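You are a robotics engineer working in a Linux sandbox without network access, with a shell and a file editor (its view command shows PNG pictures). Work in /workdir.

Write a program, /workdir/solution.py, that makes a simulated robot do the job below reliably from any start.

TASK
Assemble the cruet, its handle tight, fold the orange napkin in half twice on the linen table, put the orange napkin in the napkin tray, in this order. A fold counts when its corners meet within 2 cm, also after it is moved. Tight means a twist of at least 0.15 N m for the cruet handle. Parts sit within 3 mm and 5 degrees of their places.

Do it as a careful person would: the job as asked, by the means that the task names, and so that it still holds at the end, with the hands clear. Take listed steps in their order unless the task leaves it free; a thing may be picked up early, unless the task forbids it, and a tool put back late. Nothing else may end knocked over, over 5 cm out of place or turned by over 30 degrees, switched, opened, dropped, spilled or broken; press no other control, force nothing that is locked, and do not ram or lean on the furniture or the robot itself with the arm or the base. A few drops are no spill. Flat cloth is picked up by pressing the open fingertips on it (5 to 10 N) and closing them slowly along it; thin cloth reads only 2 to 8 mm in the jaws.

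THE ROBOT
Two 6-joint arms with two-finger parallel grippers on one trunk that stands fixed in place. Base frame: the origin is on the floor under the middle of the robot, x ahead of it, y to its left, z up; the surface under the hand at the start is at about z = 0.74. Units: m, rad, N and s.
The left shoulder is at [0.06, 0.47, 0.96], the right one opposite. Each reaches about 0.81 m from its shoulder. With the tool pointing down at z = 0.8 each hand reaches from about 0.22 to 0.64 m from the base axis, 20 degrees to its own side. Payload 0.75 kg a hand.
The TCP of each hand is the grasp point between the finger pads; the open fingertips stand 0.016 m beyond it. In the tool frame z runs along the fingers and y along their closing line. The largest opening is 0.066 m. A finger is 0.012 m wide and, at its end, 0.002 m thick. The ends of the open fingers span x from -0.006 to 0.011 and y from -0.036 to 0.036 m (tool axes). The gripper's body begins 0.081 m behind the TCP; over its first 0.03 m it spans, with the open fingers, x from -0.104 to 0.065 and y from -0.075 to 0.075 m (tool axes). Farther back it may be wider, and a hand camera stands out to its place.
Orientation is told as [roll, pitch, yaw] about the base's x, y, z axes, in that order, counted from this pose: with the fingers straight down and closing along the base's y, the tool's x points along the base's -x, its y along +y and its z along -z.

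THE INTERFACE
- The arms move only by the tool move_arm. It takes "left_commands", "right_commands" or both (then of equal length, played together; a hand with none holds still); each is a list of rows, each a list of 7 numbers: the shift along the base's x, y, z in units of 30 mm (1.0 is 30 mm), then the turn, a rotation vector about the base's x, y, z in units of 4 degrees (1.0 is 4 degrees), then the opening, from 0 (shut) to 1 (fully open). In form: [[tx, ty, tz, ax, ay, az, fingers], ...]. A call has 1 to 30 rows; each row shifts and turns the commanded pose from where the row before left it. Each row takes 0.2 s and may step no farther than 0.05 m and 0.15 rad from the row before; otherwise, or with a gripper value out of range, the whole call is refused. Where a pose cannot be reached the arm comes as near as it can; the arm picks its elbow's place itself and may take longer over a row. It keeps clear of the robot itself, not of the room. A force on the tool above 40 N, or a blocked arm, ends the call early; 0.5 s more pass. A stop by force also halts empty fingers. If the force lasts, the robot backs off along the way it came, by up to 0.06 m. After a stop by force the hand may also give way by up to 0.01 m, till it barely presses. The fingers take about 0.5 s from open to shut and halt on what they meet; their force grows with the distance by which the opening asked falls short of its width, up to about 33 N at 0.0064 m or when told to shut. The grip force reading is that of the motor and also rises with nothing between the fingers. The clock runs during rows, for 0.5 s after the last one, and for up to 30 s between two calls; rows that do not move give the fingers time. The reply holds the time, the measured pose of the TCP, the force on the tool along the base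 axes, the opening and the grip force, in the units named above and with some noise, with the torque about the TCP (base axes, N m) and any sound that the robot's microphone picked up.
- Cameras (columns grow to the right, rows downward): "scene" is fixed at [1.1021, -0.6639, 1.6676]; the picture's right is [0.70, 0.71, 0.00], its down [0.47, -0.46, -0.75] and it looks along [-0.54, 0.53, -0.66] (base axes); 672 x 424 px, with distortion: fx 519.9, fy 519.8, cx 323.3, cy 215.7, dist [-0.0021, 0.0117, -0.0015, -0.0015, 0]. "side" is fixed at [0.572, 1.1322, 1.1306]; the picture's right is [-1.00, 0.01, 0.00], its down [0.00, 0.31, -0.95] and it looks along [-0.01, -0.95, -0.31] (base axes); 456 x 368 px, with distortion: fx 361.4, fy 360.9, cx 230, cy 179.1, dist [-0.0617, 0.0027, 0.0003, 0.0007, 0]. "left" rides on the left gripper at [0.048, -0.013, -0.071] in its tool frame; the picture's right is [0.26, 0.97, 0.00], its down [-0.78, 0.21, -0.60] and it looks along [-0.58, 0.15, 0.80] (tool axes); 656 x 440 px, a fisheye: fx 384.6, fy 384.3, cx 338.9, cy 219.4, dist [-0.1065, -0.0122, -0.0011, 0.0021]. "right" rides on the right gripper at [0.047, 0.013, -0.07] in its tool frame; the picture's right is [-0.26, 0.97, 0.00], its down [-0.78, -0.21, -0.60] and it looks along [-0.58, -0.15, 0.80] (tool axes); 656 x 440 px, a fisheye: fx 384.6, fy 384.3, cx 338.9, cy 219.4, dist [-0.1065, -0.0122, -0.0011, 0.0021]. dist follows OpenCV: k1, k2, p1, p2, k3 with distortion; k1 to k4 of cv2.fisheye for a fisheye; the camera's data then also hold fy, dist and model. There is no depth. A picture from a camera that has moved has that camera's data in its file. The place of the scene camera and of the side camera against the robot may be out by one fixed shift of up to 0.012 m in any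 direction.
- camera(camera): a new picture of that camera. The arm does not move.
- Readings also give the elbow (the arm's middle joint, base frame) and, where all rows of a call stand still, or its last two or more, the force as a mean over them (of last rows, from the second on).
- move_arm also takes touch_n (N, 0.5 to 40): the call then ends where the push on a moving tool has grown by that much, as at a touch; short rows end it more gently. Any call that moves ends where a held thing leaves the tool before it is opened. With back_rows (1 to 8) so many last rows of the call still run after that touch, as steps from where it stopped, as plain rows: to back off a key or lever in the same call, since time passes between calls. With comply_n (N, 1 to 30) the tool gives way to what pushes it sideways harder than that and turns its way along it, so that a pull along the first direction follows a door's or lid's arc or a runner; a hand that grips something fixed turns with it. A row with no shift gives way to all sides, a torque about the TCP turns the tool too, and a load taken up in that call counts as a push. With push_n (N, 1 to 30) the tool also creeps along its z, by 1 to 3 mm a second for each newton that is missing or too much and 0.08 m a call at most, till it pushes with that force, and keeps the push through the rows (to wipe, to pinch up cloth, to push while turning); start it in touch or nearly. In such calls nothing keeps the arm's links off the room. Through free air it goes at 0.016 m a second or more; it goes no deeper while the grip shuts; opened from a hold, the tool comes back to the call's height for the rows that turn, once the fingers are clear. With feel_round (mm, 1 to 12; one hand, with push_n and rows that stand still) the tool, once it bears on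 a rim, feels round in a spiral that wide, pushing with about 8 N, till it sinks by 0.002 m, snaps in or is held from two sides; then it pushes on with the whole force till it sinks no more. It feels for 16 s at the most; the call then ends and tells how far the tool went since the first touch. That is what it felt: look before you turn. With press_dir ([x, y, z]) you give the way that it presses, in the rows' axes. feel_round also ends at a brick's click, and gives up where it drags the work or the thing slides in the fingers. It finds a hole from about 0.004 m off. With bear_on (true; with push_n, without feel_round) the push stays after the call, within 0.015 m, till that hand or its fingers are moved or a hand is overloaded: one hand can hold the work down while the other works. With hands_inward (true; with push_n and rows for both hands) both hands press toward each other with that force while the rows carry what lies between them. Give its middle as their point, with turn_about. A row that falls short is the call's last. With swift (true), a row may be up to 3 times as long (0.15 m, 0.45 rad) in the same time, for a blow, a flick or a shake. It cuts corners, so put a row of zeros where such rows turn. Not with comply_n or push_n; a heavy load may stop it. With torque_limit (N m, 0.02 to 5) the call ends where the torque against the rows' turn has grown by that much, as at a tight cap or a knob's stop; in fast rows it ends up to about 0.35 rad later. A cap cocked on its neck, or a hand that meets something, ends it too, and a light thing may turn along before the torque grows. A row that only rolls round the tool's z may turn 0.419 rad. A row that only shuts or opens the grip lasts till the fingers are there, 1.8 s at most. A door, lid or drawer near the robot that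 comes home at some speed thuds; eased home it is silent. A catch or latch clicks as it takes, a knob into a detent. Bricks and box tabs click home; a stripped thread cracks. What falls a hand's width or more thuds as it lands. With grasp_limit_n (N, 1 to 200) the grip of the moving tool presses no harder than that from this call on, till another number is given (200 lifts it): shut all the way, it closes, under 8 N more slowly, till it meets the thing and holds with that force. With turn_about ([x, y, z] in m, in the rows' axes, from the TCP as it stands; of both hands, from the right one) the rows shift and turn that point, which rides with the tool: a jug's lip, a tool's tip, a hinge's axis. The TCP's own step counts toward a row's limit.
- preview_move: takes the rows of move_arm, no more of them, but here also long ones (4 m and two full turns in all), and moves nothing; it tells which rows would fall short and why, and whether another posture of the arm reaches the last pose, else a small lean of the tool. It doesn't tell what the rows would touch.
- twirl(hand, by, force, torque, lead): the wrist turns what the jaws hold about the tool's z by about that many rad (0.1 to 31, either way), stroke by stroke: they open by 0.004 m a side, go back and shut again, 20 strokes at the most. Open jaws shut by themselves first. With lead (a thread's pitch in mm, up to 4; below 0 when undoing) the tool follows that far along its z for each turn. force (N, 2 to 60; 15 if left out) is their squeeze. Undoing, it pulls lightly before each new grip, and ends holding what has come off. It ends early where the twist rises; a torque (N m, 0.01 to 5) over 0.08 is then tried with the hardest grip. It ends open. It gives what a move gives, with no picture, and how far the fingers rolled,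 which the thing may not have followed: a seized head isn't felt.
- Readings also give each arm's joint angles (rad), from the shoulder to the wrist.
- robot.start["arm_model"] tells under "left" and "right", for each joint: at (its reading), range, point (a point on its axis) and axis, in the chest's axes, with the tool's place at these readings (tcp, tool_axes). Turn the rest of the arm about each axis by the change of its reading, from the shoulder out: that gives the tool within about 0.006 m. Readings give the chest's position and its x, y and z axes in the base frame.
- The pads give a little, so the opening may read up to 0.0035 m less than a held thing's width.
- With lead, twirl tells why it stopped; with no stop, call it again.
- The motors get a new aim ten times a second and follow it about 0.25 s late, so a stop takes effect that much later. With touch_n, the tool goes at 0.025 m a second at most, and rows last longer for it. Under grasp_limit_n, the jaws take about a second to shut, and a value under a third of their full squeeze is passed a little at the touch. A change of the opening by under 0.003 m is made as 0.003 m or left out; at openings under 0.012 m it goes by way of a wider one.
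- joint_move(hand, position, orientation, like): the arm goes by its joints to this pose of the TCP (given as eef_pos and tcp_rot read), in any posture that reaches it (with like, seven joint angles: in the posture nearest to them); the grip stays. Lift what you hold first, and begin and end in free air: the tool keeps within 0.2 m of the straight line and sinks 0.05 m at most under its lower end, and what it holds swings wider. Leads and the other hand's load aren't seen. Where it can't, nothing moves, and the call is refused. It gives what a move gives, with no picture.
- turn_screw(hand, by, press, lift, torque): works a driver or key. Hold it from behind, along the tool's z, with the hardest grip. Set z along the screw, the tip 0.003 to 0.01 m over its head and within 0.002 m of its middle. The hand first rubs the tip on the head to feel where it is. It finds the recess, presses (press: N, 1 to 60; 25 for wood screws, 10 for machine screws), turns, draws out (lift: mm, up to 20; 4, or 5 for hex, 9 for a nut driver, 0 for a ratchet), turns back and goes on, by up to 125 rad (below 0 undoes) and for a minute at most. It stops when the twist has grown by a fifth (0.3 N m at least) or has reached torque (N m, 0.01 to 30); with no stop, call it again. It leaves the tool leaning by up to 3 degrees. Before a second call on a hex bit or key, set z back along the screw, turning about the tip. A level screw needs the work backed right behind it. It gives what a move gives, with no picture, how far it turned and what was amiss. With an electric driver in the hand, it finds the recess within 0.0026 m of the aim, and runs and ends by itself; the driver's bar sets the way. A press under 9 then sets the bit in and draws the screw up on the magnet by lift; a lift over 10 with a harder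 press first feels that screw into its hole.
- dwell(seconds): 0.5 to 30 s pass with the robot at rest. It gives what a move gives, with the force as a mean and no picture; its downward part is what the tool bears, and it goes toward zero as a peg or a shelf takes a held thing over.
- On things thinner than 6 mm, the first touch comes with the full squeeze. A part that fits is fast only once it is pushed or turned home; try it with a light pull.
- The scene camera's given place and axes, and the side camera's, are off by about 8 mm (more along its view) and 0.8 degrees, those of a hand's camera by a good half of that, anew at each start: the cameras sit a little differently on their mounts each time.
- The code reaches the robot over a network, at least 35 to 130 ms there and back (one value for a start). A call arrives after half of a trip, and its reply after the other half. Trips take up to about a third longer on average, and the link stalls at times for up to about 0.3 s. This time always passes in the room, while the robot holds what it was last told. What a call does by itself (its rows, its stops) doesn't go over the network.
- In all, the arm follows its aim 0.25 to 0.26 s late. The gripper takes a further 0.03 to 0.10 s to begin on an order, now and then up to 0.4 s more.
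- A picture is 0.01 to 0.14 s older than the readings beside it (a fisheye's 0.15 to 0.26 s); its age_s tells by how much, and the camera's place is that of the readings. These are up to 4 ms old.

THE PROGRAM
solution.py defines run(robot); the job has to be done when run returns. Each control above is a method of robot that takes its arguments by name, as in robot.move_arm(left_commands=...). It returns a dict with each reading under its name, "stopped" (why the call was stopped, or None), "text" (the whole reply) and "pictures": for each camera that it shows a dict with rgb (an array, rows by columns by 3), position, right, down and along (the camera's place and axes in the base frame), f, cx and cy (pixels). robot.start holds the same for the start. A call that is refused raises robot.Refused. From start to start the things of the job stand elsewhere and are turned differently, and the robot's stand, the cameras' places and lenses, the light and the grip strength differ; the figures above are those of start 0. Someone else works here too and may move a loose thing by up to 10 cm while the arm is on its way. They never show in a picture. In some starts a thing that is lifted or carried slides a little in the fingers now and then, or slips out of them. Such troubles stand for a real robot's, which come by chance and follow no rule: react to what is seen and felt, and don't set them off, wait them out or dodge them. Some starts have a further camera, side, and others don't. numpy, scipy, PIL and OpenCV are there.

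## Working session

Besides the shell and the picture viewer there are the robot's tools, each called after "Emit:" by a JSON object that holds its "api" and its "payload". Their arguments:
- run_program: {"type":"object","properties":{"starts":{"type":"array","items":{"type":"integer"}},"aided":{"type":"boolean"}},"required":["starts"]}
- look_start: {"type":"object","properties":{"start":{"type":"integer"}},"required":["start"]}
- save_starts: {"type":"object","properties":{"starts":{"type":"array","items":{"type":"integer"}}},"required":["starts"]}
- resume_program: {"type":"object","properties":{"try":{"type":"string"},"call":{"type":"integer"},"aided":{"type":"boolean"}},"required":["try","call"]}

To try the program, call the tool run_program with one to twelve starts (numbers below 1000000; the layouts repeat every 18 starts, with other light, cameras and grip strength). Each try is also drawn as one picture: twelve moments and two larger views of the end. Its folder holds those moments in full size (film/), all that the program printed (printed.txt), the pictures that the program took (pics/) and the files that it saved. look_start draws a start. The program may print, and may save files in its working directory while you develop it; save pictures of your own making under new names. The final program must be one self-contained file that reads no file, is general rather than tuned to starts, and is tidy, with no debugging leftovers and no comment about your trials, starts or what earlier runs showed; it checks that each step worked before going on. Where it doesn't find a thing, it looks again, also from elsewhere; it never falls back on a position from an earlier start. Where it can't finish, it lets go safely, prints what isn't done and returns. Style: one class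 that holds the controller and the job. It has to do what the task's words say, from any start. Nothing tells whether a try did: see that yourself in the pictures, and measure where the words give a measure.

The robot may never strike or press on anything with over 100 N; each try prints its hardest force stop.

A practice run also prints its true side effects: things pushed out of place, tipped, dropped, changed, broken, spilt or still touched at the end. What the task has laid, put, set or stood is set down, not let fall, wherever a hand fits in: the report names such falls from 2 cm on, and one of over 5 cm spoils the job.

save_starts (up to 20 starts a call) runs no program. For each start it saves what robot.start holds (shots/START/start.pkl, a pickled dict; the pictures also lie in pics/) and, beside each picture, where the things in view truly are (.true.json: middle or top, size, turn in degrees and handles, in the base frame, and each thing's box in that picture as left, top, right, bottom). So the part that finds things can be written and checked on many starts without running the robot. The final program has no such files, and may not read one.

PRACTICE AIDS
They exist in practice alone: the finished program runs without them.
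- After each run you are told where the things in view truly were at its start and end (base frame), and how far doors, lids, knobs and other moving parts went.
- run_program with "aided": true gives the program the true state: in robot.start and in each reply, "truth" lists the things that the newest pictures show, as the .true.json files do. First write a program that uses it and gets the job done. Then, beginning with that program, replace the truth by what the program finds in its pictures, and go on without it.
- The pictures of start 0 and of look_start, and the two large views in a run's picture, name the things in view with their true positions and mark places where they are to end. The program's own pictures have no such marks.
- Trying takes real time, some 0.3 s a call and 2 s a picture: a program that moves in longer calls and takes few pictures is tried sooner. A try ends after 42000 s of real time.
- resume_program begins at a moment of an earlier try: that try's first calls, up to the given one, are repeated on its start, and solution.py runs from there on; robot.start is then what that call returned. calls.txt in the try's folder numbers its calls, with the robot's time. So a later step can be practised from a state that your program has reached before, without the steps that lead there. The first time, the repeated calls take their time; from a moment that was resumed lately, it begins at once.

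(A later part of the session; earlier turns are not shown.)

```bash
cd /workdir && cat src/50_cruet.py
```

```text
    # ---- Assembling the cruet ----

    def carry(self, pose, height):
        """Take the right hand up to a height, across and down to a pose."""
        tcp, tool = self.pose("right")
        return self.move({"right": (at_height(tcp, max(height, tcp[2])), tool)},
                         {"right": (at_height(pose[0], max(height, pose[0][2])), pose[1])}, {"right": pose})

    def rise(self, hand, height, step=0.015):
        tcp, tool = self.pose(hand)
        return self.move({hand: (tcp + UP * height, tool)}, step=step)

    def holds(self, name):
        return abs(self.width("right") + 0.0015 - 2 * PARTS[name].radius) < 0.0035

    def held_pose(self):
        tcp, tool = self.pose("right")
        return tcp + tool @ self.held[0], tool @ self.held[1]

    def clear_yaw(self, name, foot):
        """The yaw at which open fingers round a part keep farthest from all else."""
        tall = [solid for solid in self.solids(name) if solid[5] > foot[2] + PARTS[name].grip_z - 0.004]

        def room(yaw):
            spots = foot + np.outer([-0.05, -0.036, 0.036, 0.05], bearing(yaw + np.pi / 2))
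            gaps = [norm(spots[:, :2] - (x, y)).min() - outer for x, y, _, outer, _, _ in tall]
            return min(gaps + [0.022]) - 0.002 * abs(yaw - 0.3)

        return max(np.radians(np.arange(-75, 110, 5)), key=room)

    def take_stock(self, wanted):
        """Look over the cruet tray from one side after another for the wanted parts; returns those not seen."""
        fits = {name: NO_MATCH for name in PARTS if name not in self.seated}
        former = {name: self.places.pop(name) for name in fits if name in self.places}
        for yaw, back in ((0.0, 0.12), (0.0, 0.21), (-1.4, 0.1), (1.4, 0.13), (0.0, 0.0), (0.8, -0.03), (-0.9, -0.03)):
            self.carry(viewpoint(self.stand[0], 0.27, yaw, back), CLEAR_Z + 0.06)
            view = self.look("right")
            self.sight_stand(view)
            for name in [name for name in fits if name not in self.places]:
                fits[name] = max(fits[name], self.best_match(view, name), key=lambda fit: fit.merit)
                if fits[name].merit >= SURE:
                    self.places[name] = fits[name].place
            if all(name in self.places for name in wanted):
                break
        self.places = {**former, **self.places, **{name: fit.place for name, fit in fits.items() if fit.merit > LIKELY}}
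        return [name for name in wanted if fits[name].merit <= LIKELY]

    def hover_over(self, name):
        """Bring the open fingers over a part, following it if it was moved; returns whether they are over it."""
        part = PARTS[name]
        self.arms["right"].opening = min(OPENING, 2 * part.radius + 0.022)
        for _ in range(4):
            foot = self.places[name]
            height = max(CLEAR_Z, foot[2] + part.height + 0.013) + TIP
            self.carry((at_height(foot, height), pointing_down(self.clear_yaw(name, foot))), height + 0.01)
            if not self.sight_part(self.look("right"), name):
                self.take_stock([name])
            elif norm(self.places[name] - foot) < 0.006:
                return True
        return False

    def pick(self, name):
        """Grip a standing part; returns whether it is in the fingers."""
        if not self.hover_over(name):
            return False
        foot, axes = self.places[name], pointing_down(heading(-self.pose("right")[1][:, 0]))
        if self.move({"right": (foot + UP * (PARTS[name].grip_z + TIP), axes)}, step=0.006, touch_n=12):
            return False
        if not self.sight_part(self.look("right"), name) or norm(self.places[name] - foot) > 0.005:
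            return False
        tcp, tool = self.pose("right")
        self.held = (self.places[name] - tcp) @ tool * [1, 0, 1], turn([0, np.arctan2(*tool[2, [0, 2]]), 0])
        self.set_opening(["right"], 0, rows=4)
        self.handled.add(name)
        return self.holds(name)

    def holding_at(self, name, foot):
        """The tool pose that holds the part upright with its foot at a place."""
        axes = pointing_down(self.clear_yaw(name, at_height(foot, min(foot[2], self.seat(name)[2]))))
        axes = turn(np.cross(axes @ self.held[1][:, 2], UP)) @ axes
        return foot - axes @ self.held[0], axes

    def wiggle(self, hand, radius):
        """Lead the fingertips round in a small spiral by the wrist, whose joints stick least."""
        arm = self.arms[hand]
        aim = inverse(arm.read, arm.aim, self.angles(hand)) - arm.senses * FRICTION * [0, 0, 0, 1, 1, 0]
        spiral = [(radius * t / 0.27 + 0.003) * np.array([0, 0, 0, np.cos(14 * t), np.sin(14 * t), 0])
                  for t in np.linspace(0.2, 1, 16)]
        self.send({hand: [forward(arm.read, aim + offset)[:2] for offset in spiral + [0, 0]]})

    def sink_to(self, z):
        """Lower the held part's foot to a height, wiggling it if it catches; returns whether it got there."""
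        self.lower("right", self.held_pose()[0][2] - z)
        if self.held_pose()[0][2] > z + 0.002:
            self.wiggle("right", 0.0025)
        return self.held_pose()[0][2] < z + 0.002

    def insert(self, name):
        """Carry the held part to the stand and lower it into its seat; returns whether it is down."""
        mouth = RING_Z if name in POTS else ROD_Z
        bottom = THREAD_Z if name == "handle" else PARTS[name].seat[2]
        height = CLEAR_Z + 0.008
        for _ in range(10):
            seat = self.seat(name)
            pose = self.holding_at(name, at_height(seat, height))
            self.carry(pose, pose[0][2])
            view = self.look("right")
            if not self.holds(name) or not self.sight_held(view, name):
                return False
            if not self.sight_stand(view):
                self.rise("right", 0.08)
                self.places.pop(name)
                self.note_stand(self.find_stand(STANDING))
            level = self.stand[0][2] + mouth
            if norm(self.seat(name) - seat) > 0.006:
                height = CLEAR_Z + 0.008
            elif height > level + 0.014:
                height = level + 0.011
            else:
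                self.settle("right", self.holding_at(name, at_height(self.seat(name), level + 0.004)), self.held[0])
                if self.holds(name) and self.sink_to(level - 0.007):
                    level = self.stand[0][2] + bottom
                    self.lower("right", self.held_pose()[0][2] - level + 0.002, step=0.004, touch_n=14)
                    if self.held_pose()[0][2] < level + 0.003:
                        return True
        return False

    def put_back(self, name, foot):
        """Stand the held part where it was taken from."""
        self.carry(self.holding_at(name, foot + 0.015 * UP), CLEAR_Z + self.held[0][2])
        self.lower("right", 0.02, touch_n=6)

    def release(self, name):
        if self.holds(name):
            self.places[name] = self.held_pose()[0]
        self.relax("right")
        self.set_opening(["right"], 2 * PARTS[name].radius + 0.014, rows=4)
        self.rise("right", max(CLEAR_Z + TIP - self.pose("right")[0][2], 0.045))

    def sits(self, name):
        """Look whether a part stands upright in its seat."""
        view = self.look("right")
        if not (self.sight_stand(view) and self.sight_part(view, name)) and self.take_stock([name]):
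            raise Unfinished(f"the {name} is not to be seen standing")
        return norm((self.places[name] - self.seat(name)) * [1, 1, 0.4]) < 0.0028

    def fit_part(self, name):
        for _ in range(6):
            picked = self.pick(name)
            origin = self.places[name]
            if picked and not self.insert(name) and self.holds(name):
                self.put_back(name, origin)
            self.release(name)
            if self.sits(name):
                self.seated.add(name)
                return
        raise Unfinished(f"the {name} is not in its place on the stand")

    def twist(self):
        return self.reading["right_wrist_torque"][2]

    def tighten(self):
        """Screw the handle down stroke by stroke, bearing on it so that the stand doesn't turn along."""
        handle, idle = PARTS["handle"], []
        for _ in range(10):
            self.roll("right", -STROKE / 2 - self.angles("right")[5], 0.145)
            idle.append(abs(self.twist()))
            self.sight_stand(self.look("right"))
            pose = self.seat("handle") + UP * (handle.grip_z + TIP + 0.003), pointing_down(heading(-self.pose("right")[1][:, 0]))
            self.carry(pose, pose[0][2])
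            self.settle("right", pose, np.zeros(3))
            self.set_opening(["right"], 0, rows=4)
            self.lower("right", 0.003)
            tight = False
            if self.holds("handle") and self.roll("right", STROKE, 0.1, torque_limit=0.15):
                self.rise("right", -0.003)
                twists = []
                while len(twists) < 7 and not tight:
                    self.roll("right", 0.035, 0.02)
                    twists.append(self.twist() - np.mean(idle))
                    tight = len(twists) > 2 and np.mean(twists[-3:]) > TIGHT
                    if twists[-1] < TIGHT:
                        self.lower("right", 0.0015)
            self.relax("right")
            self.set_opening(["right"], 2 * handle.radius + 0.012, rows=4)
            if tight:
                self.rise("right", 0.05)
                return
        raise Unfinished("the handle does not get tight")

    def assemble_cruet(self):
        self.note_stand(self.find_stand(STANDING))
        missing = self.take_stock(PARTS)
        if missing:
            raise Unfinished("not to be seen: " + ", ".join(missing))
        for name in ("column", "pepper", "salt", "oregano", "mustard", "handle"):
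            self.fit_part(name)
        self.tighten()
```

```bash
cd /workdir && cat src/70_napkin.py
```

```text
    # ---- Taking hold of cloth ----

    def press(self, hand, pose):
        """Go down from a pose until the fingertips press with about 7 N; returns the place that they are kept from."""
        self.settle(hand, pose, TIPS, 0.0015)
        level, depth = self.tips(hand)[2], 0.012
        for _ in range(4):
            self.lower(hand, depth, step=0.004)
            level -= depth
            depth = 0.0045 - (self.tips(hand)[2] - level)
            if depth < 0.0008:
                break
        return at_height(self.tips(hand), level)

    def outward(self, hand, place):
        return bearing(heading(place - self.arms[hand].true.points[0]))

    def pinch(self, hand, poses, openings, give=0.0):
        """Press the fingertips down from the first pose and shut them slowly, along the others."""
        (place, tool), self.arms[hand].opening = poses[0], openings[0]
        self.move(*[{hand: (place + rise * UP, tool)} for rise in (0.06, 0.005)], step=0.02)
        shift = self.press(hand, poses[0]) - place - tool @ TIPS + give - 0.003 * self.outward(hand, place)
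        self.follow({hand: [(place + shift, tool) for place, tool in poses]}, rest=5, openings=openings)
        self.check_hold([hand])

    def nip(self, hand, spot, yaw):
        """Pinch up a pleat that runs along yaw."""
        self.pinch(hand, [self.tips_at(hand, spot + 0.009 * UP, pointing_down(yaw))] * 7, np.linspace(0.044, 0, 7))

    def scoop(self, hand, spot, yaw, slope=0.0):
        """Take up an edge on the left of yaw: one finger rests on a spot while the other sweeps the edge up to it."""
        openings = np.linspace(0.062, 0, 9)
        poses = [self.tips_at(hand, off(Record(origin=spot, yaw=yaw), 0, opening / 2, 0.01),
                              turn(-tilt * bearing(yaw)) @ pointing_down(yaw))
                 for opening, tilt in zip(openings, slope + np.linspace(0.01, 0.05, 9))]
        self.pinch(hand, poses, openings, 0.003 * bearing(yaw - np.pi / 2))

    def spade_pose(self, hand, corner, style, ahead, aside, height=0.004, roll=0.0):
        """The pose with the fingers slanting one above the other, the lower one's tip ahead and inboard of a corner."""
        side = SIDE[hand]
        tool = pitched(hand, corner.yaw - side * (style.slant + 0.8 * roll), style.pitch, 0.0, style.spin - side * roll)
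        return off(corner, ahead, -side * aside, height) + (style.opening / 2 + 0.002) * upper_side(tool) - tool @ TIPS, tool

    def slip_under(self, hand, corner, style, entry):
        """Slip the lower finger under a raised edge, so far from its corner, and slide it to where it is to grip."""
        self.arms[hand].opening = style.opening
        goals = [{hand: self.spade_pose(hand, corner, style, *point)} for point in (
            (-0.02, entry - 0.008, 0.035, style.roll), (-0.022, entry, style.height, style.roll),
            (0.018, entry, style.height, style.roll), (0.018, max(entry - 0.04, style.grip[1]), 0.004, style.roll / 3), style.grip)]
        self.move(*goals[:2])
        self.move(*goals[2:], step=0.01)

    def grip_corner(self, hand, corner, style):
        """Shift along the edge that lies on the lower finger until its corner is seen where it should be, and grip."""
        (ahead, aside), outward, side = style.grip, np.arange(0, 0.045, 0.001), SIDE[hand]
        for attempt in range(4):
            line = np.array([[off(corner, ahead + 0.01, side * (out - aside), 0.007) for out in outward]])
            margin = outward[cloth_votes(self.look(hand), line)[0] > 0].max(initial=0)
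            if abs(margin - aside) < 0.0055 or attempt == 3:
                break
            corner.origin = off(corner, 0, side * (margin - aside))
            self.move({hand: self.spade_pose(hand, corner, style, ahead, aside)}, step=0.005)
        self.grips[hand] = Record(margin=margin, spin=style.spin)
        return self.shut_on_lower_finger(hand, corner, style)

    def shut_on_lower_finger(self, hand, corner, style):
        (place, tool), openings = self.spade_pose(hand, corner, style, *style.grip), np.linspace(style.opening, 0, 7)
        self.follow({hand: [(place + (opening - openings[0]) / 2 * upper_side(tool), tool) for opening in openings]},
                    rest=5, openings=openings)
        self.check_hold([hand])

    def hover(self, hand, corner, style, height):
        spot = off(corner, 0, SIDE[hand] * (height - 0.05), height)
        self.move({hand: self.holding(hand, spot, pitched(hand, corner.yaw, 0.15, style.lean, style.spin))}, step=0.035)

    def find_corner(self, hand, corner, style):
        """The place of a corner, seen from close above."""
        side, self.arms[hand].opening = SIDE[hand], OPENING
        self.hover(hand, corner, style, 0.06)
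        seen = fit_edges([self.look(hand)], corner, [(0.06, 0), (0, 0), (0, -0.04 * side)][::side], 0.05, 0.5)
        if not seen:
            raise Missed("a corner of the napkin is not where it should be")
        return seen.origin

    def take_corner(self, hand, corner, raised, style):
        """Grip a corner flat, by way of a raised point of its hem."""
        place = self.find_corner(hand, corner, style)
        corner = Record(origin=place, yaw=heading(raised - place) + SIDE[hand] * np.pi / 2)
        self.slip_under(hand, corner, style, norm((raised - place)[:2]) - style.gap)
        self.grip_corner(hand, corner, style)
        return corner

    def holding(self, hand, spot, tool, way=None):
        """The pose with the fingertips at a spot, leaning that way, or from the shoulder, as far as it takes to reach."""
        axis = np.cross(self.outward(hand, spot) if way is None else way, UP)
        poses = [(spot - leaning @ TIPS, leaning) for leaning in (turn(lean * axis) @ tool for lean in np.arange(0, 1.1, 0.03))]
        return next((pose for pose in poses if self.reaches(hand, pose)), poses[-1])

    def check_hold(self, hands):
        if not all(0.0011 < self.width(hand) < 0.014 for hand in hands):
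            raise Missed("the napkin is not in the fingers")

    def drop_flaps(self, poses, way, width):
        """Open the hands with the fingers on the cloth's side at rest, so that the held corners fall flat that way."""
        openings = np.linspace(0, width, 5)
        paths = {}
        for hand, (place, tool) in poses.items():
            aside = at_height(tool[:, 1] * np.sign(tool[:, 1] @ way), abs(tool[2, 1]))
            paths[hand] = [self.holding(hand, place + tool @ TIPS + opening / 2 * aside, tool) for opening in openings]
        self.follow(paths, rest=3, openings=openings)
        self.lift_off(poses, 0.004 * way)

    def lift_off(self, hands, shift=0.0):
        self.move(*[{hand: self.holding(hand, self.tips(hand) + shift + rise * UP, self.pose(hand)[1]) for hand in hands}
                    for rise in (0.005, 0.08)], step=0.015)

    def let_go(self, hands):
        self.set_opening(hands, 0.06)
        self.lift_off(hands)

    # ---- Folding the napkin ----

    def slide_napkin(self, hem):
        """Slide the open napkin under the fingertips until its near hem lies where both hands can slip under it."""
        def at(hand, frame, height):
            spot = off(frame, 0.21, 0.12 * SIDE[hand], height)
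            return self.tips_at(hand, spot, pointing_down(heading(self.outward(hand, spot))))

        self.set_opening(HANDS, 0.015, rows=1)
        self.move(*[{hand: at(hand, hem, height) for hand in HANDS} for height in (0.1, 0.02)])
        shift, spin = OPEN_HEM.origin - hem.origin, OPEN_HEM.yaw - hem.yaw
        frames = [Record(origin=hem.origin + t * shift, yaw=hem.yaw + t * spin) for t in np.linspace(0, 1, 20)]
        levels = {hand: self.press(hand, at(hand, hem, 0.01))[2] - TABLE_Z for hand in HANDS}
        self.follow({hand: [at(hand, frame, levels[hand]) for frame in frames] for hand in HANDS})
        self.lift_off(HANDS)

    def take_hem(self, hem):
        """Take the near hem by its corners: each hand in turn raises it for the other."""
        self.nip("left", off(hem, 0.012), hem.yaw)
        tool = turn(-0.65 * bearing(hem.yaw)) @ pointing_down(hem.yaw - 0.25)
        self.move({"left": self.holding("left", off(hem, 0.02, 0, 0.06), tool)}, step=0.015)
        corner = Record(origin=off(hem, -0.015, -0.135), yaw=hem.yaw - 0.1)
        self.take_corner("right", corner, off(hem, 0.008), UNDER_PLEAT)
        self.let_go(["left"])
        corner = Record(origin=off(hem, -0.02, 0.13), yaw=hem.yaw + 0.1)
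        self.hover("left", corner, UNDER_CORNER, 0.1)
        self.move({"right": self.holding("right", RAISED_CORNER, pitched("right", 0.3, -0.1, 0.3))})
        self.take_corner("left", corner, RAISED_CORNER - [0.022, 0, 0], UNDER_CORNER)

    def hem_poses(self, hem, ahead, height, pitch=0.0, lean=0.28):
        """Poses that hold the hem by its corners, ahead of the line on which it is to lie."""
        shift = self.grips["right"].margin - self.grips["left"].margin
        return {hand: self.holding(hand, off(hem, ahead, (shift + SIDE[hand] * self.span) / 2, height),
                                   pitched(hand, hem.yaw, pitch, lean, grip.spin), bearing(hem.yaw) if pitch < 0 else None)
                for hand, grip in self.grips.items()}

    def lower_hem(self, hem):
        """The hem that lies on the table under the hands."""
        views = [self.look(camera) for camera in ("scene", *HANDS)]
        return fit_edges(views, hem, [(0.05, HALF), (0, HALF), (0, -HALF), (0.05, -HALF)], 0.06, 0.15) or hem

    def stretch(self, hem, length, *point):
        """Part the hands until the edge between them holds them back."""
        for self.span in length - sum(grip.margin for grip in self.grips.values()) + np.arange(-0.012, 0.05, 0.007):
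            self.move(self.hem_poses(hem, *point), step=0.018, rest=2)
            lag = self.span - norm(self.tips("left") - self.tips("right"))
            if lag > 0.005:
                break
        self.span -= lag - 0.002
        self.check_hold(HANDS)

    def hang(self):
        """Lift the napkin over the place where it is to lie."""
        self.stretch(OPEN_HEM, 2 * HALF, 0.05, 0.13)
        self.move(self.hem_poses(OPEN_HEM, 0.09, 0.35), self.hem_poses(FOLDED_HEM, 0, 0.35), step=0.02, rest=10)

    def lay_folded(self):
        """Lay the lower half of the hanging napkin down and bring the upper half back over it."""
        hem = FOLDED_HEM
        for index, leg in enumerate(LAYING):
            hem = self.lower_hem(hem) if index else hem
            aim = Record(origin=off(hem, *CREEP[:2]), yaw=hem.yaw + CREEP[2])
            self.move(*[self.hem_poses(aim, *point) for point in leg], step=0.012)
        self.drop_flaps(self.hem_poses(aim, *LAYING[-1][-1]), -bearing(hem.yaw), 0.04)

    def take_pair(self, fold, pair):
        """The left hand scoops up the fold and raises the strip's end for the right to grip its two open corners."""
        fold.origin = self.find_corner("left", fold, UNDER_PAIR)
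        self.scoop("left", off(fold, 0.017, -0.048), fold.yaw)
        top = off(fold, 0.023, -0.07, 0.06)
        self.move({"left": self.holding("left", top, turn(-0.55 * bearing(fold.yaw)) @ pointing_down(fold.yaw))}, step=0.015)
        pair.origin = self.take_corner("right", pair, top - 0.02 * bearing(fold.yaw), UNDER_FOLD).origin

    def propping(self, corner, style):
        """The pose in which the right hand holds its corner a little above the table and leaves room for the left."""
        tool = turn(0.7 * bearing(corner.yaw)) @ pitched("right", corner.yaw + style.slant, 0.4)
        return self.holding("right", off(corner, *style.grip, 0.035), tool)

    def take_fold(self, fold, pair):
        """The left hand lets the fold go and grips its corner flat, by way of the hem that the right holds up."""
        poses = {"left": self.holding("left", off(fold, 0.015, -0.055, 0.04), self.pose("left")[1])}
        self.move({"right": self.propping(pair, UNDER_FOLD), **poses}, step=0.01)
        self.drop_flaps(poses, bearing(fold.yaw + np.pi / 2), 0.05)
        fold = Record(origin=off(fold, -0.005, -0.02), yaw=fold.yaw)
        self.take_corner("left", fold, off(pair, 0.006, 0.024), UNDER_PAIR)

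    def far_end(self, end, radius):
        """The strip's end that lies on the table, found by its two free corners."""
        half = STRIP / 2
        views, pair = [self.look(camera) for camera in ("scene", *HANDS)], Record(origin=off(end, 0, -half), yaw=end.yaw)
        pair = fit_edges(views, pair, [(-0.08, 0), (0, 0), (0, 0.16)], radius, 4 * radius) or pair
        return Record(origin=off(pair, 0.003, half - 0.003), yaw=pair.yaw + 0.01)

    def flip_end(self):
        """Draw the strip within reach by its near end and turn that end over onto the far one."""
        end = FAR_END
        self.stretch(end, STRIP, -0.17, 0.09, 0.2, 0.42)
        for leg, radius in zip(FLIPPING, (0.0, 0.07, 0.03)):
            end = self.far_end(end, radius) if radius else end
            self.move(*[self.hem_poses(end, *point, 0.42) for point in leg], step=0.012)
        self.drop_flaps(self.hem_poses(end, *FLIPPING[-1][-1], 0.42), bearing(end.yaw), 0.04)

    def near_hem(self):
        napkin = self.find_napkin()
        return Record(origin=napkin.corners[:2].mean(0), yaw=heading(napkin.corners[0] - napkin.corners[1]) - np.pi / 2)

    def first_fold(self):
        hem = self.near_hem()
        if norm(hem.origin - OPEN_HEM.origin) > 0.015 or abs(hem.yaw) > 0.05:
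            self.slide_napkin(hem)
            hem = self.near_hem()
        self.take_hem(hem)
        self.hang()
        self.lay_folded()

    def second_fold(self):
        strip = self.find_napkin(FOLDED_HEM.yaw - np.pi / 2)
        fold, pair = [Record(origin=corner, yaw=strip.yaw) for corner in strip.corners[:2]]
        self.take_pair(fold, pair)
        self.take_fold(fold, pair)
        self.flip_end()

    # ---- Putting the napkin away ----

    def take_side(self, square):
        """Grip all layers flat at the middle of the first fold, which the right hand raises by the second."""
        spine = Record(origin=square.corners[0], yaw=square.yaw)
        side = Record(origin=off(spine, HALF), yaw=spine.yaw - np.pi / 2)
        self.scoop("right", off(spine, 0.045, -0.028), spine.yaw + np.pi / 2, 0.03)
        self.move({"right": self.holding("right", off(spine, 0.04, -0.035, 0.055), pitched("right", spine.yaw, 0.55, 0.4))}, step=0.01)
        self.move({"left": self.spade_pose("left", side, UNDER_SIDE, -0.08, 0.06, 0.12)}, step=0.035)
        self.slip_under("left", side, UNDER_SIDE, 0.105)
        self.move({"right": self.holding("right", off(spine, 0.04, -0.035, 0.02), pitched("right", spine.yaw, 0.55, 0.4))}, step=0.01)
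        self.shut_on_lower_finger("left", side, UNDER_SIDE)
        self.drop_flaps({"right": self.pose("right")}, -bearing(spine.yaw), 0.05)
        self.move({"right": self.holding("right", off(spine, 0, -0.25, 0.22), pointing_down(0.9))}, step=0.04)
        return side

    def lay_in_tray(self, side, tray):
        """Draw the folded napkin over the tray's rim and lay it down on the floor of the tray."""
        def at(spot, yaw, pitch):
            return {"left": self.holding("left", spot, pitched("left", yaw, pitch, 0.0, UNDER_SIDE.spin))}

        path = [at(off(tray, ahead, 0, height), tray.yaw - np.pi, pitch) for ahead, height, pitch in CARRYING]
        self.move(at(self.tips("left") + 0.03 * UP, side.yaw, 0.7), *path, step=0.012)
        self.drop_flaps(path[-1], bearing(tray.yaw), 0.03)

    def put_away(self):
        tray = self.find_tray()
        self.lay_in_tray(self.take_side(self.find_napkin(FAR_END.yaw)), tray)
```

```bash
cd /workdir && cat src/40_see.py src/45_survey.py src/60_napkin_see.py
```

```text
    # ---- Seeing the cruet ----

    def solids(self, *but):
        """The tubes that make up everything known on the cruet tray, in the base frame."""
        things = [(PARTS[name].shape, place, UPRIGHT) for name, place in self.places.items() if name not in but]
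        if self.stand and "stand" not in but:
            things.append((STAND, *self.stand))
        return [(*(place + axes @ [x, y, 0])[:2], inner, outer + 0.001, z0 + place[2], z1 + place[2])
                for shape, place, axes in things for x, y, inner, outer, z0, z1 in shape.solids]

    def fit_stand(self, view, pose, spread):
        """Fit the stand, with the parts that sit on it, to a picture."""
        shape = Record(**vars(STAND))
        for name in sorted(self.seated):
            x, y, z = PARTS[name].seat
            shape.solids = np.r_[shape.solids, PARTS[name].shape.solids + (x, y, 0, 0, z, z)]
            shape.circles = np.r_[shape.circles, PARTS[name].shape.circles[:1] + (x, y, 0, z)]
        return fit_shape(view, shape, pose, spread, 0.004, self.solids("stand", *self.seated))

    def search_stand(self, view, near, spread):
        """Search a picture for the stand's four rings, or the caps of the pots in them, and fit the stand to it."""
        grid = level_grid(at_height(near, TRAY_Z), 0.24, 0.001)
        scores = []
        for name in POTS:
            part = PARTS[name]
            radius, z = part.shape.circles[0, 2:] + (0, part.seat[2]) if name in self.seated else (part.radius + 0.002, RING_Z)
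            scores.append(cv2.dilate(circle_score(view, grid + z * UP, radius, 0.0015), np.ones((5, 5))))
        guesses = []
        for yaw in np.radians(np.arange(0, 360, 5)):
            spots = [np.round(turn(UP * yaw) @ PARTS[name].seat / 0.001).astype(int)[:2] for name in POTS]
            total = sum(np.roll(score, -spot, (0, 1)) for score, spot in zip(scores, spots))
            total = cv2.blur(total, (3, 3))
            best = np.unravel_index(total.argmax(), total.shape)
            guesses.append((total[best], yaw, grid[best]))
        guesses = [g for i, g in enumerate(guesses) if g[0] >= max(guesses[i - 1][0], guesses[(i + 1) % 72][0])]
        fits = [self.fit_stand(view, (place, turn(UP * yaw)), spread)
                for _, yaw, place in sorted(guesses, key=lambda g: -g[0])[:4]]
        return max(fits, key=lambda fit: fit.support)

    def colour_share(self, view, name, fit, others):
        """How much of a fitted part shows the colours that it should."""
        part = PARTS[name]
        _, _, radius, z = part.shape.circles[0]
        patches = [(part.colour, 0.65 * radius, z + 0.003 * (name == "handle"))]
        if name in POTS:
            patches = [("chrome", 0.7 * radius, z + 0.002), (part.colour, 0.93 * part.radius, 0.048)]
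        shares = []
        for colour, r, z in patches:
            a = np.linspace(0, 2 * np.pi, 40, endpoint=False)
            local = np.c_[r * np.cos(a), r * np.sin(a), z + 0 * a]
            if name in POTS:
                local = local[unhidden(local, (view.place - fit.place) @ fit.axes, part.shape.solids)]
            points = fit.place + local @ fit.axes.T
            pixels = project(view, points)
            seen = (sample(view.free, pixels) > 0.99) & unhidden(points, view.place, others)
            shares.append(coloured(sample(view.rgb, pixels), colour)[seen].mean() if seen.sum() > 3 else 0.0)
        return min(shares)

    def search_part(self, view, name, near, half):
        """The best match for an upright part whose foot lies within half of near."""
        part, others = PARTS[name], self.solids(name)
        grid = level_grid(near, half + 0.025, 0.001)
        score = sum(weight * circle_score(view, grid + UP * z, radius, 0.0008)
                    for weight, (_, _, radius, z) in zip((1, 0.5), part.shape.circles[[0, 2]]))
        score[np.abs(grid - near)[..., :2].max(2) > half] = 0
        for x, y, inner, outer, _, z1 in others:
            if inner == 0 and outer > 0.005 and z1 > near[2] + 0.008:
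                score[norm(grid[..., :2] - (x, y)) < outer + part.radius - 0.008] = 0
        fits, tracked = [], half < 0.03
        for peak in peaks(score, 4 if tracked else 14):
            fit = fit_shape(view, part.shape, (grid[peak], UPRIGHT), STANDING, 0.0025, others)
            colour = np.clip(self.colour_share(view, name, fit, others) / 0.6, 0.75 * tracked, 1.0)
            fit.merit = fit.support * colour * min(1.0, fit.count / 100)
            fits.append(fit)
        return max(fits, key=lambda fit: fit.merit, default=NO_MATCH)

    def seat(self, name):
        return self.stand[0] + self.stand[1] @ PARTS[name].seat

    def note_stand(self, fit):
        self.stand = fit.place, turn(UP * heading(fit.axes[:, 0]))
        self.places.update({name: self.seat(name) for name in self.seated})

    def sight_stand(self, view):
        """Bring the stand's pose up to date; returns whether the view shows the stand."""
        fit = self.fit_stand(view, self.stand, STANDING)
        if fit.support < 0.55:
            fit = self.search_stand(view, self.stand[0], STANDING)
        if fit.support < 0.55 or fit.count < 120:
            return False
        self.note_stand(fit)
        return True

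    def best_match(self, view, name):
        """The best match for an upright part: where it was, else round the stand or, once handled, on it."""
        centre, best = self.stand[0], NO_MATCH
        searches = [(self.places[name], 0.02)] if name in self.places else []
        searches.append((centre - 0.001 * UP, 0.3))
        if name in self.handled:
            searches += [(self.seat(name), 0.01)] + [(centre + UP * z, STAND_RADIUS) for z in (0.012, RING_Z)]
        for near, half in searches:
            if best.merit < SURE:
                best = max(best, self.search_part(view, name, near, half), key=lambda fit: fit.merit)
        return best

    def sight_part(self, view, name):
        """Bring an upright part's place up to date; returns whether the view shows the part."""
        fit = self.best_match(view, name)
        if fit.merit > LIKELY:
            self.places[name] = fit.place
        return fit.merit > LIKELY

    def sight_held(self, view, name):
        """Bring the held part's pose up to date, as it may have slid; returns whether the view shows it."""
        tcp, tool = self.pose("right")
        riding = Record(**{**vars(view), "place": (view.place - tcp) @ tool, "axes": tool.T @ view.axes})
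        shape, (place, axes) = PARTS[name].shape, self.held
        fit = fit_shape(riding, shape, self.held, GRIPPED, 0.003)
        slid = [(0, z, 0) for z in np.arange(-0.004, 0.025, 0.002)]
        swung = [(x, z, pitch) for x in (-0.005, 0, 0.005) for z in (-0.005, 0, 0.005, 0.01) for pitch in (-0.2, 0, 0.2)]
        for enough, changes in ((0.8, slid), (0.6, swung)):
            for x, z, pitch in changes if fit.support < enough else ():
                guess = turn([0, pitch, 0]) @ (place + [x, 0, z]), turn([0, pitch, 0]) @ axes
                fit = max(fit, fit_shape(riding, shape, guess, GRIPPED, 0.002), key=lambda fit: fit.support)
        if fit.support > 0.45:
            self.held = fit.place, fit.axes
        self.places[name] = self.held_pose()[0]
        return fit.support > 0.45

    def find_stand(self, spread):
        """Look for the cruet stand from where the right hand is, then from above the right half of the table."""
        for spot in (None, (0.42, -0.35), (0.3, -0.25), (0.3, -0.5), (0.55, -0.45), (0.52, -0.2)):
            if spot:
                self.move({"right": (at_height(spot, TABLE_Z + 0.27), FINGERS_DOWN)}, step=0.04)
            view = self.look("right")
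            fit = self.search_stand(view, view.place + 0.13 * bearing(heading(view.axes[:, 2])), spread)
            if fit.support > 0.6:
                return fit
        raise Unfinished("the cruet stand is not to be seen")

    def sight_marks(self, camera, stand, corners):
        """Take a picture and note the napkin's corners and the stand's rings in it."""
        view, marks = self.look(camera), {}
        for index, corner in enumerate(corners):
            corner = cloth_corner(view, corner, inward_ways(corners, index), 0.07)
            if corner is not None:
                marks[index] = corner
        if norm(view.place - stand) < 0.33:
            fit = self.search_stand(view, stand, ROUGH)
            if fit.support > 0.6 and fit.count > 250:
                for name in POTS:
                    ray = fit.place + fit.axes @ at_height(PARTS[name].seat, RING_Z) - view.place
                    marks[name] = view.place + ray * (TRAY_Z + RING_Z - view.place[2]) / ray[2]
        self.note_marks(view, marks)

    def survey(self):
        """Look at the stand and the napkin from several sides, to learn where the hands and cameras truly are."""
        for hand in HANDS:
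            self.reset_aim(hand)
        uncalibrated = set(HANDS)
        for _ in range(3):
            self.sightings, self.marks = [], {}
            stand, corners = self.find_stand(ROUGH).place, (cloth_outline([self.look("scene")], 0.0) or self.find_napkin()).corners
            near, left, right = (corners[0] + corners[1]) / 2, (corners[0] + corners[3]) / 2, corners[1:3].mean(0)
            self.sight_marks("scene", stand, corners)
            for stations in (((near, 0.23, 0.0, 0.02), (stand, 0.14, 0.0, 0.05)),
                             ((corners[0], 0.12, -0.8, 0.05), (stand, 0.14, -1.2, 0.05)),
                             ((left, 0.23, -1.57, 0.04), (stand, 0.14, 1.2, 0.05)),
                             ((corners[3], 0.12, -0.8, 0.08), (right, 0.23, 1.57, 0.04)),
                             ((left, 0.2, 0.0, 0.17), (corners[1], 0.16, 0.8, 0.05)),
                             ((corners[0], 0.25, -0.8, 0.02), (stand, 0.22, 0.2, 0.15))):
                self.move({hand: viewpoint(*station) for hand, station in zip(HANDS, stations)}, step=0.04)
                uncalibrated = {hand for hand in sorted(uncalibrated) if self.calibrate_camera(hand) < 0.85}
                for hand in HANDS:
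                    self.sight_marks(hand, stand, corners)
            if self.calibrate_arms() > 0.9 and all(name in self.marks for name in POTS):
                return
        raise Unfinished("the cameras' views do not agree")

    # ---- Seeing the napkin and its tray ----

    def stand_back(self, ahead=0.3, aside=0.24):
        self.move({hand: self.tips_at(hand, np.array([ahead, aside * SIDE[hand], TABLE_Z + 0.23]),
                                      pointing_down(-0.9 * SIDE[hand])) for hand in HANDS}, step=0.04)

    def overviews(self):
        """Pictures of the table from all cameras, with the hands somewhere else each time."""
        for spot in ((0.3, 0.24), (0.26, 0.4), (0.4, 0.45)):
            self.stand_back(*spot)
            yield [self.look(camera) for camera in ("scene", *HANDS)]

    def find_napkin(self, facing=0.0):
        for views in self.overviews():
            napkin = cloth_outline(views, facing)
            if napkin:
                return napkin
        raise Unfinished("the napkin is not to be seen")

    def find_tray(self):
        """The middle of the napkin tray's rim and the way across it that leads to the left."""
        for spot, yaw in (((0.45, 0.3), 0.0), ((0.45, 0.3), -1.57), ((0.45, 0.45), 0.0), ((0.6, 0.3), 0.0)):
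            self.move({"left": viewpoint(at_height(spot, TABLE_Z), 0.25, yaw, 0.13)}, step=0.04)
            tray = square_rim([self.look("scene"), self.look("left")], at_height(spot, RIM_Z))
            if tray:
                return tray
        raise Unfinished("the napkin tray is not to be seen")
```

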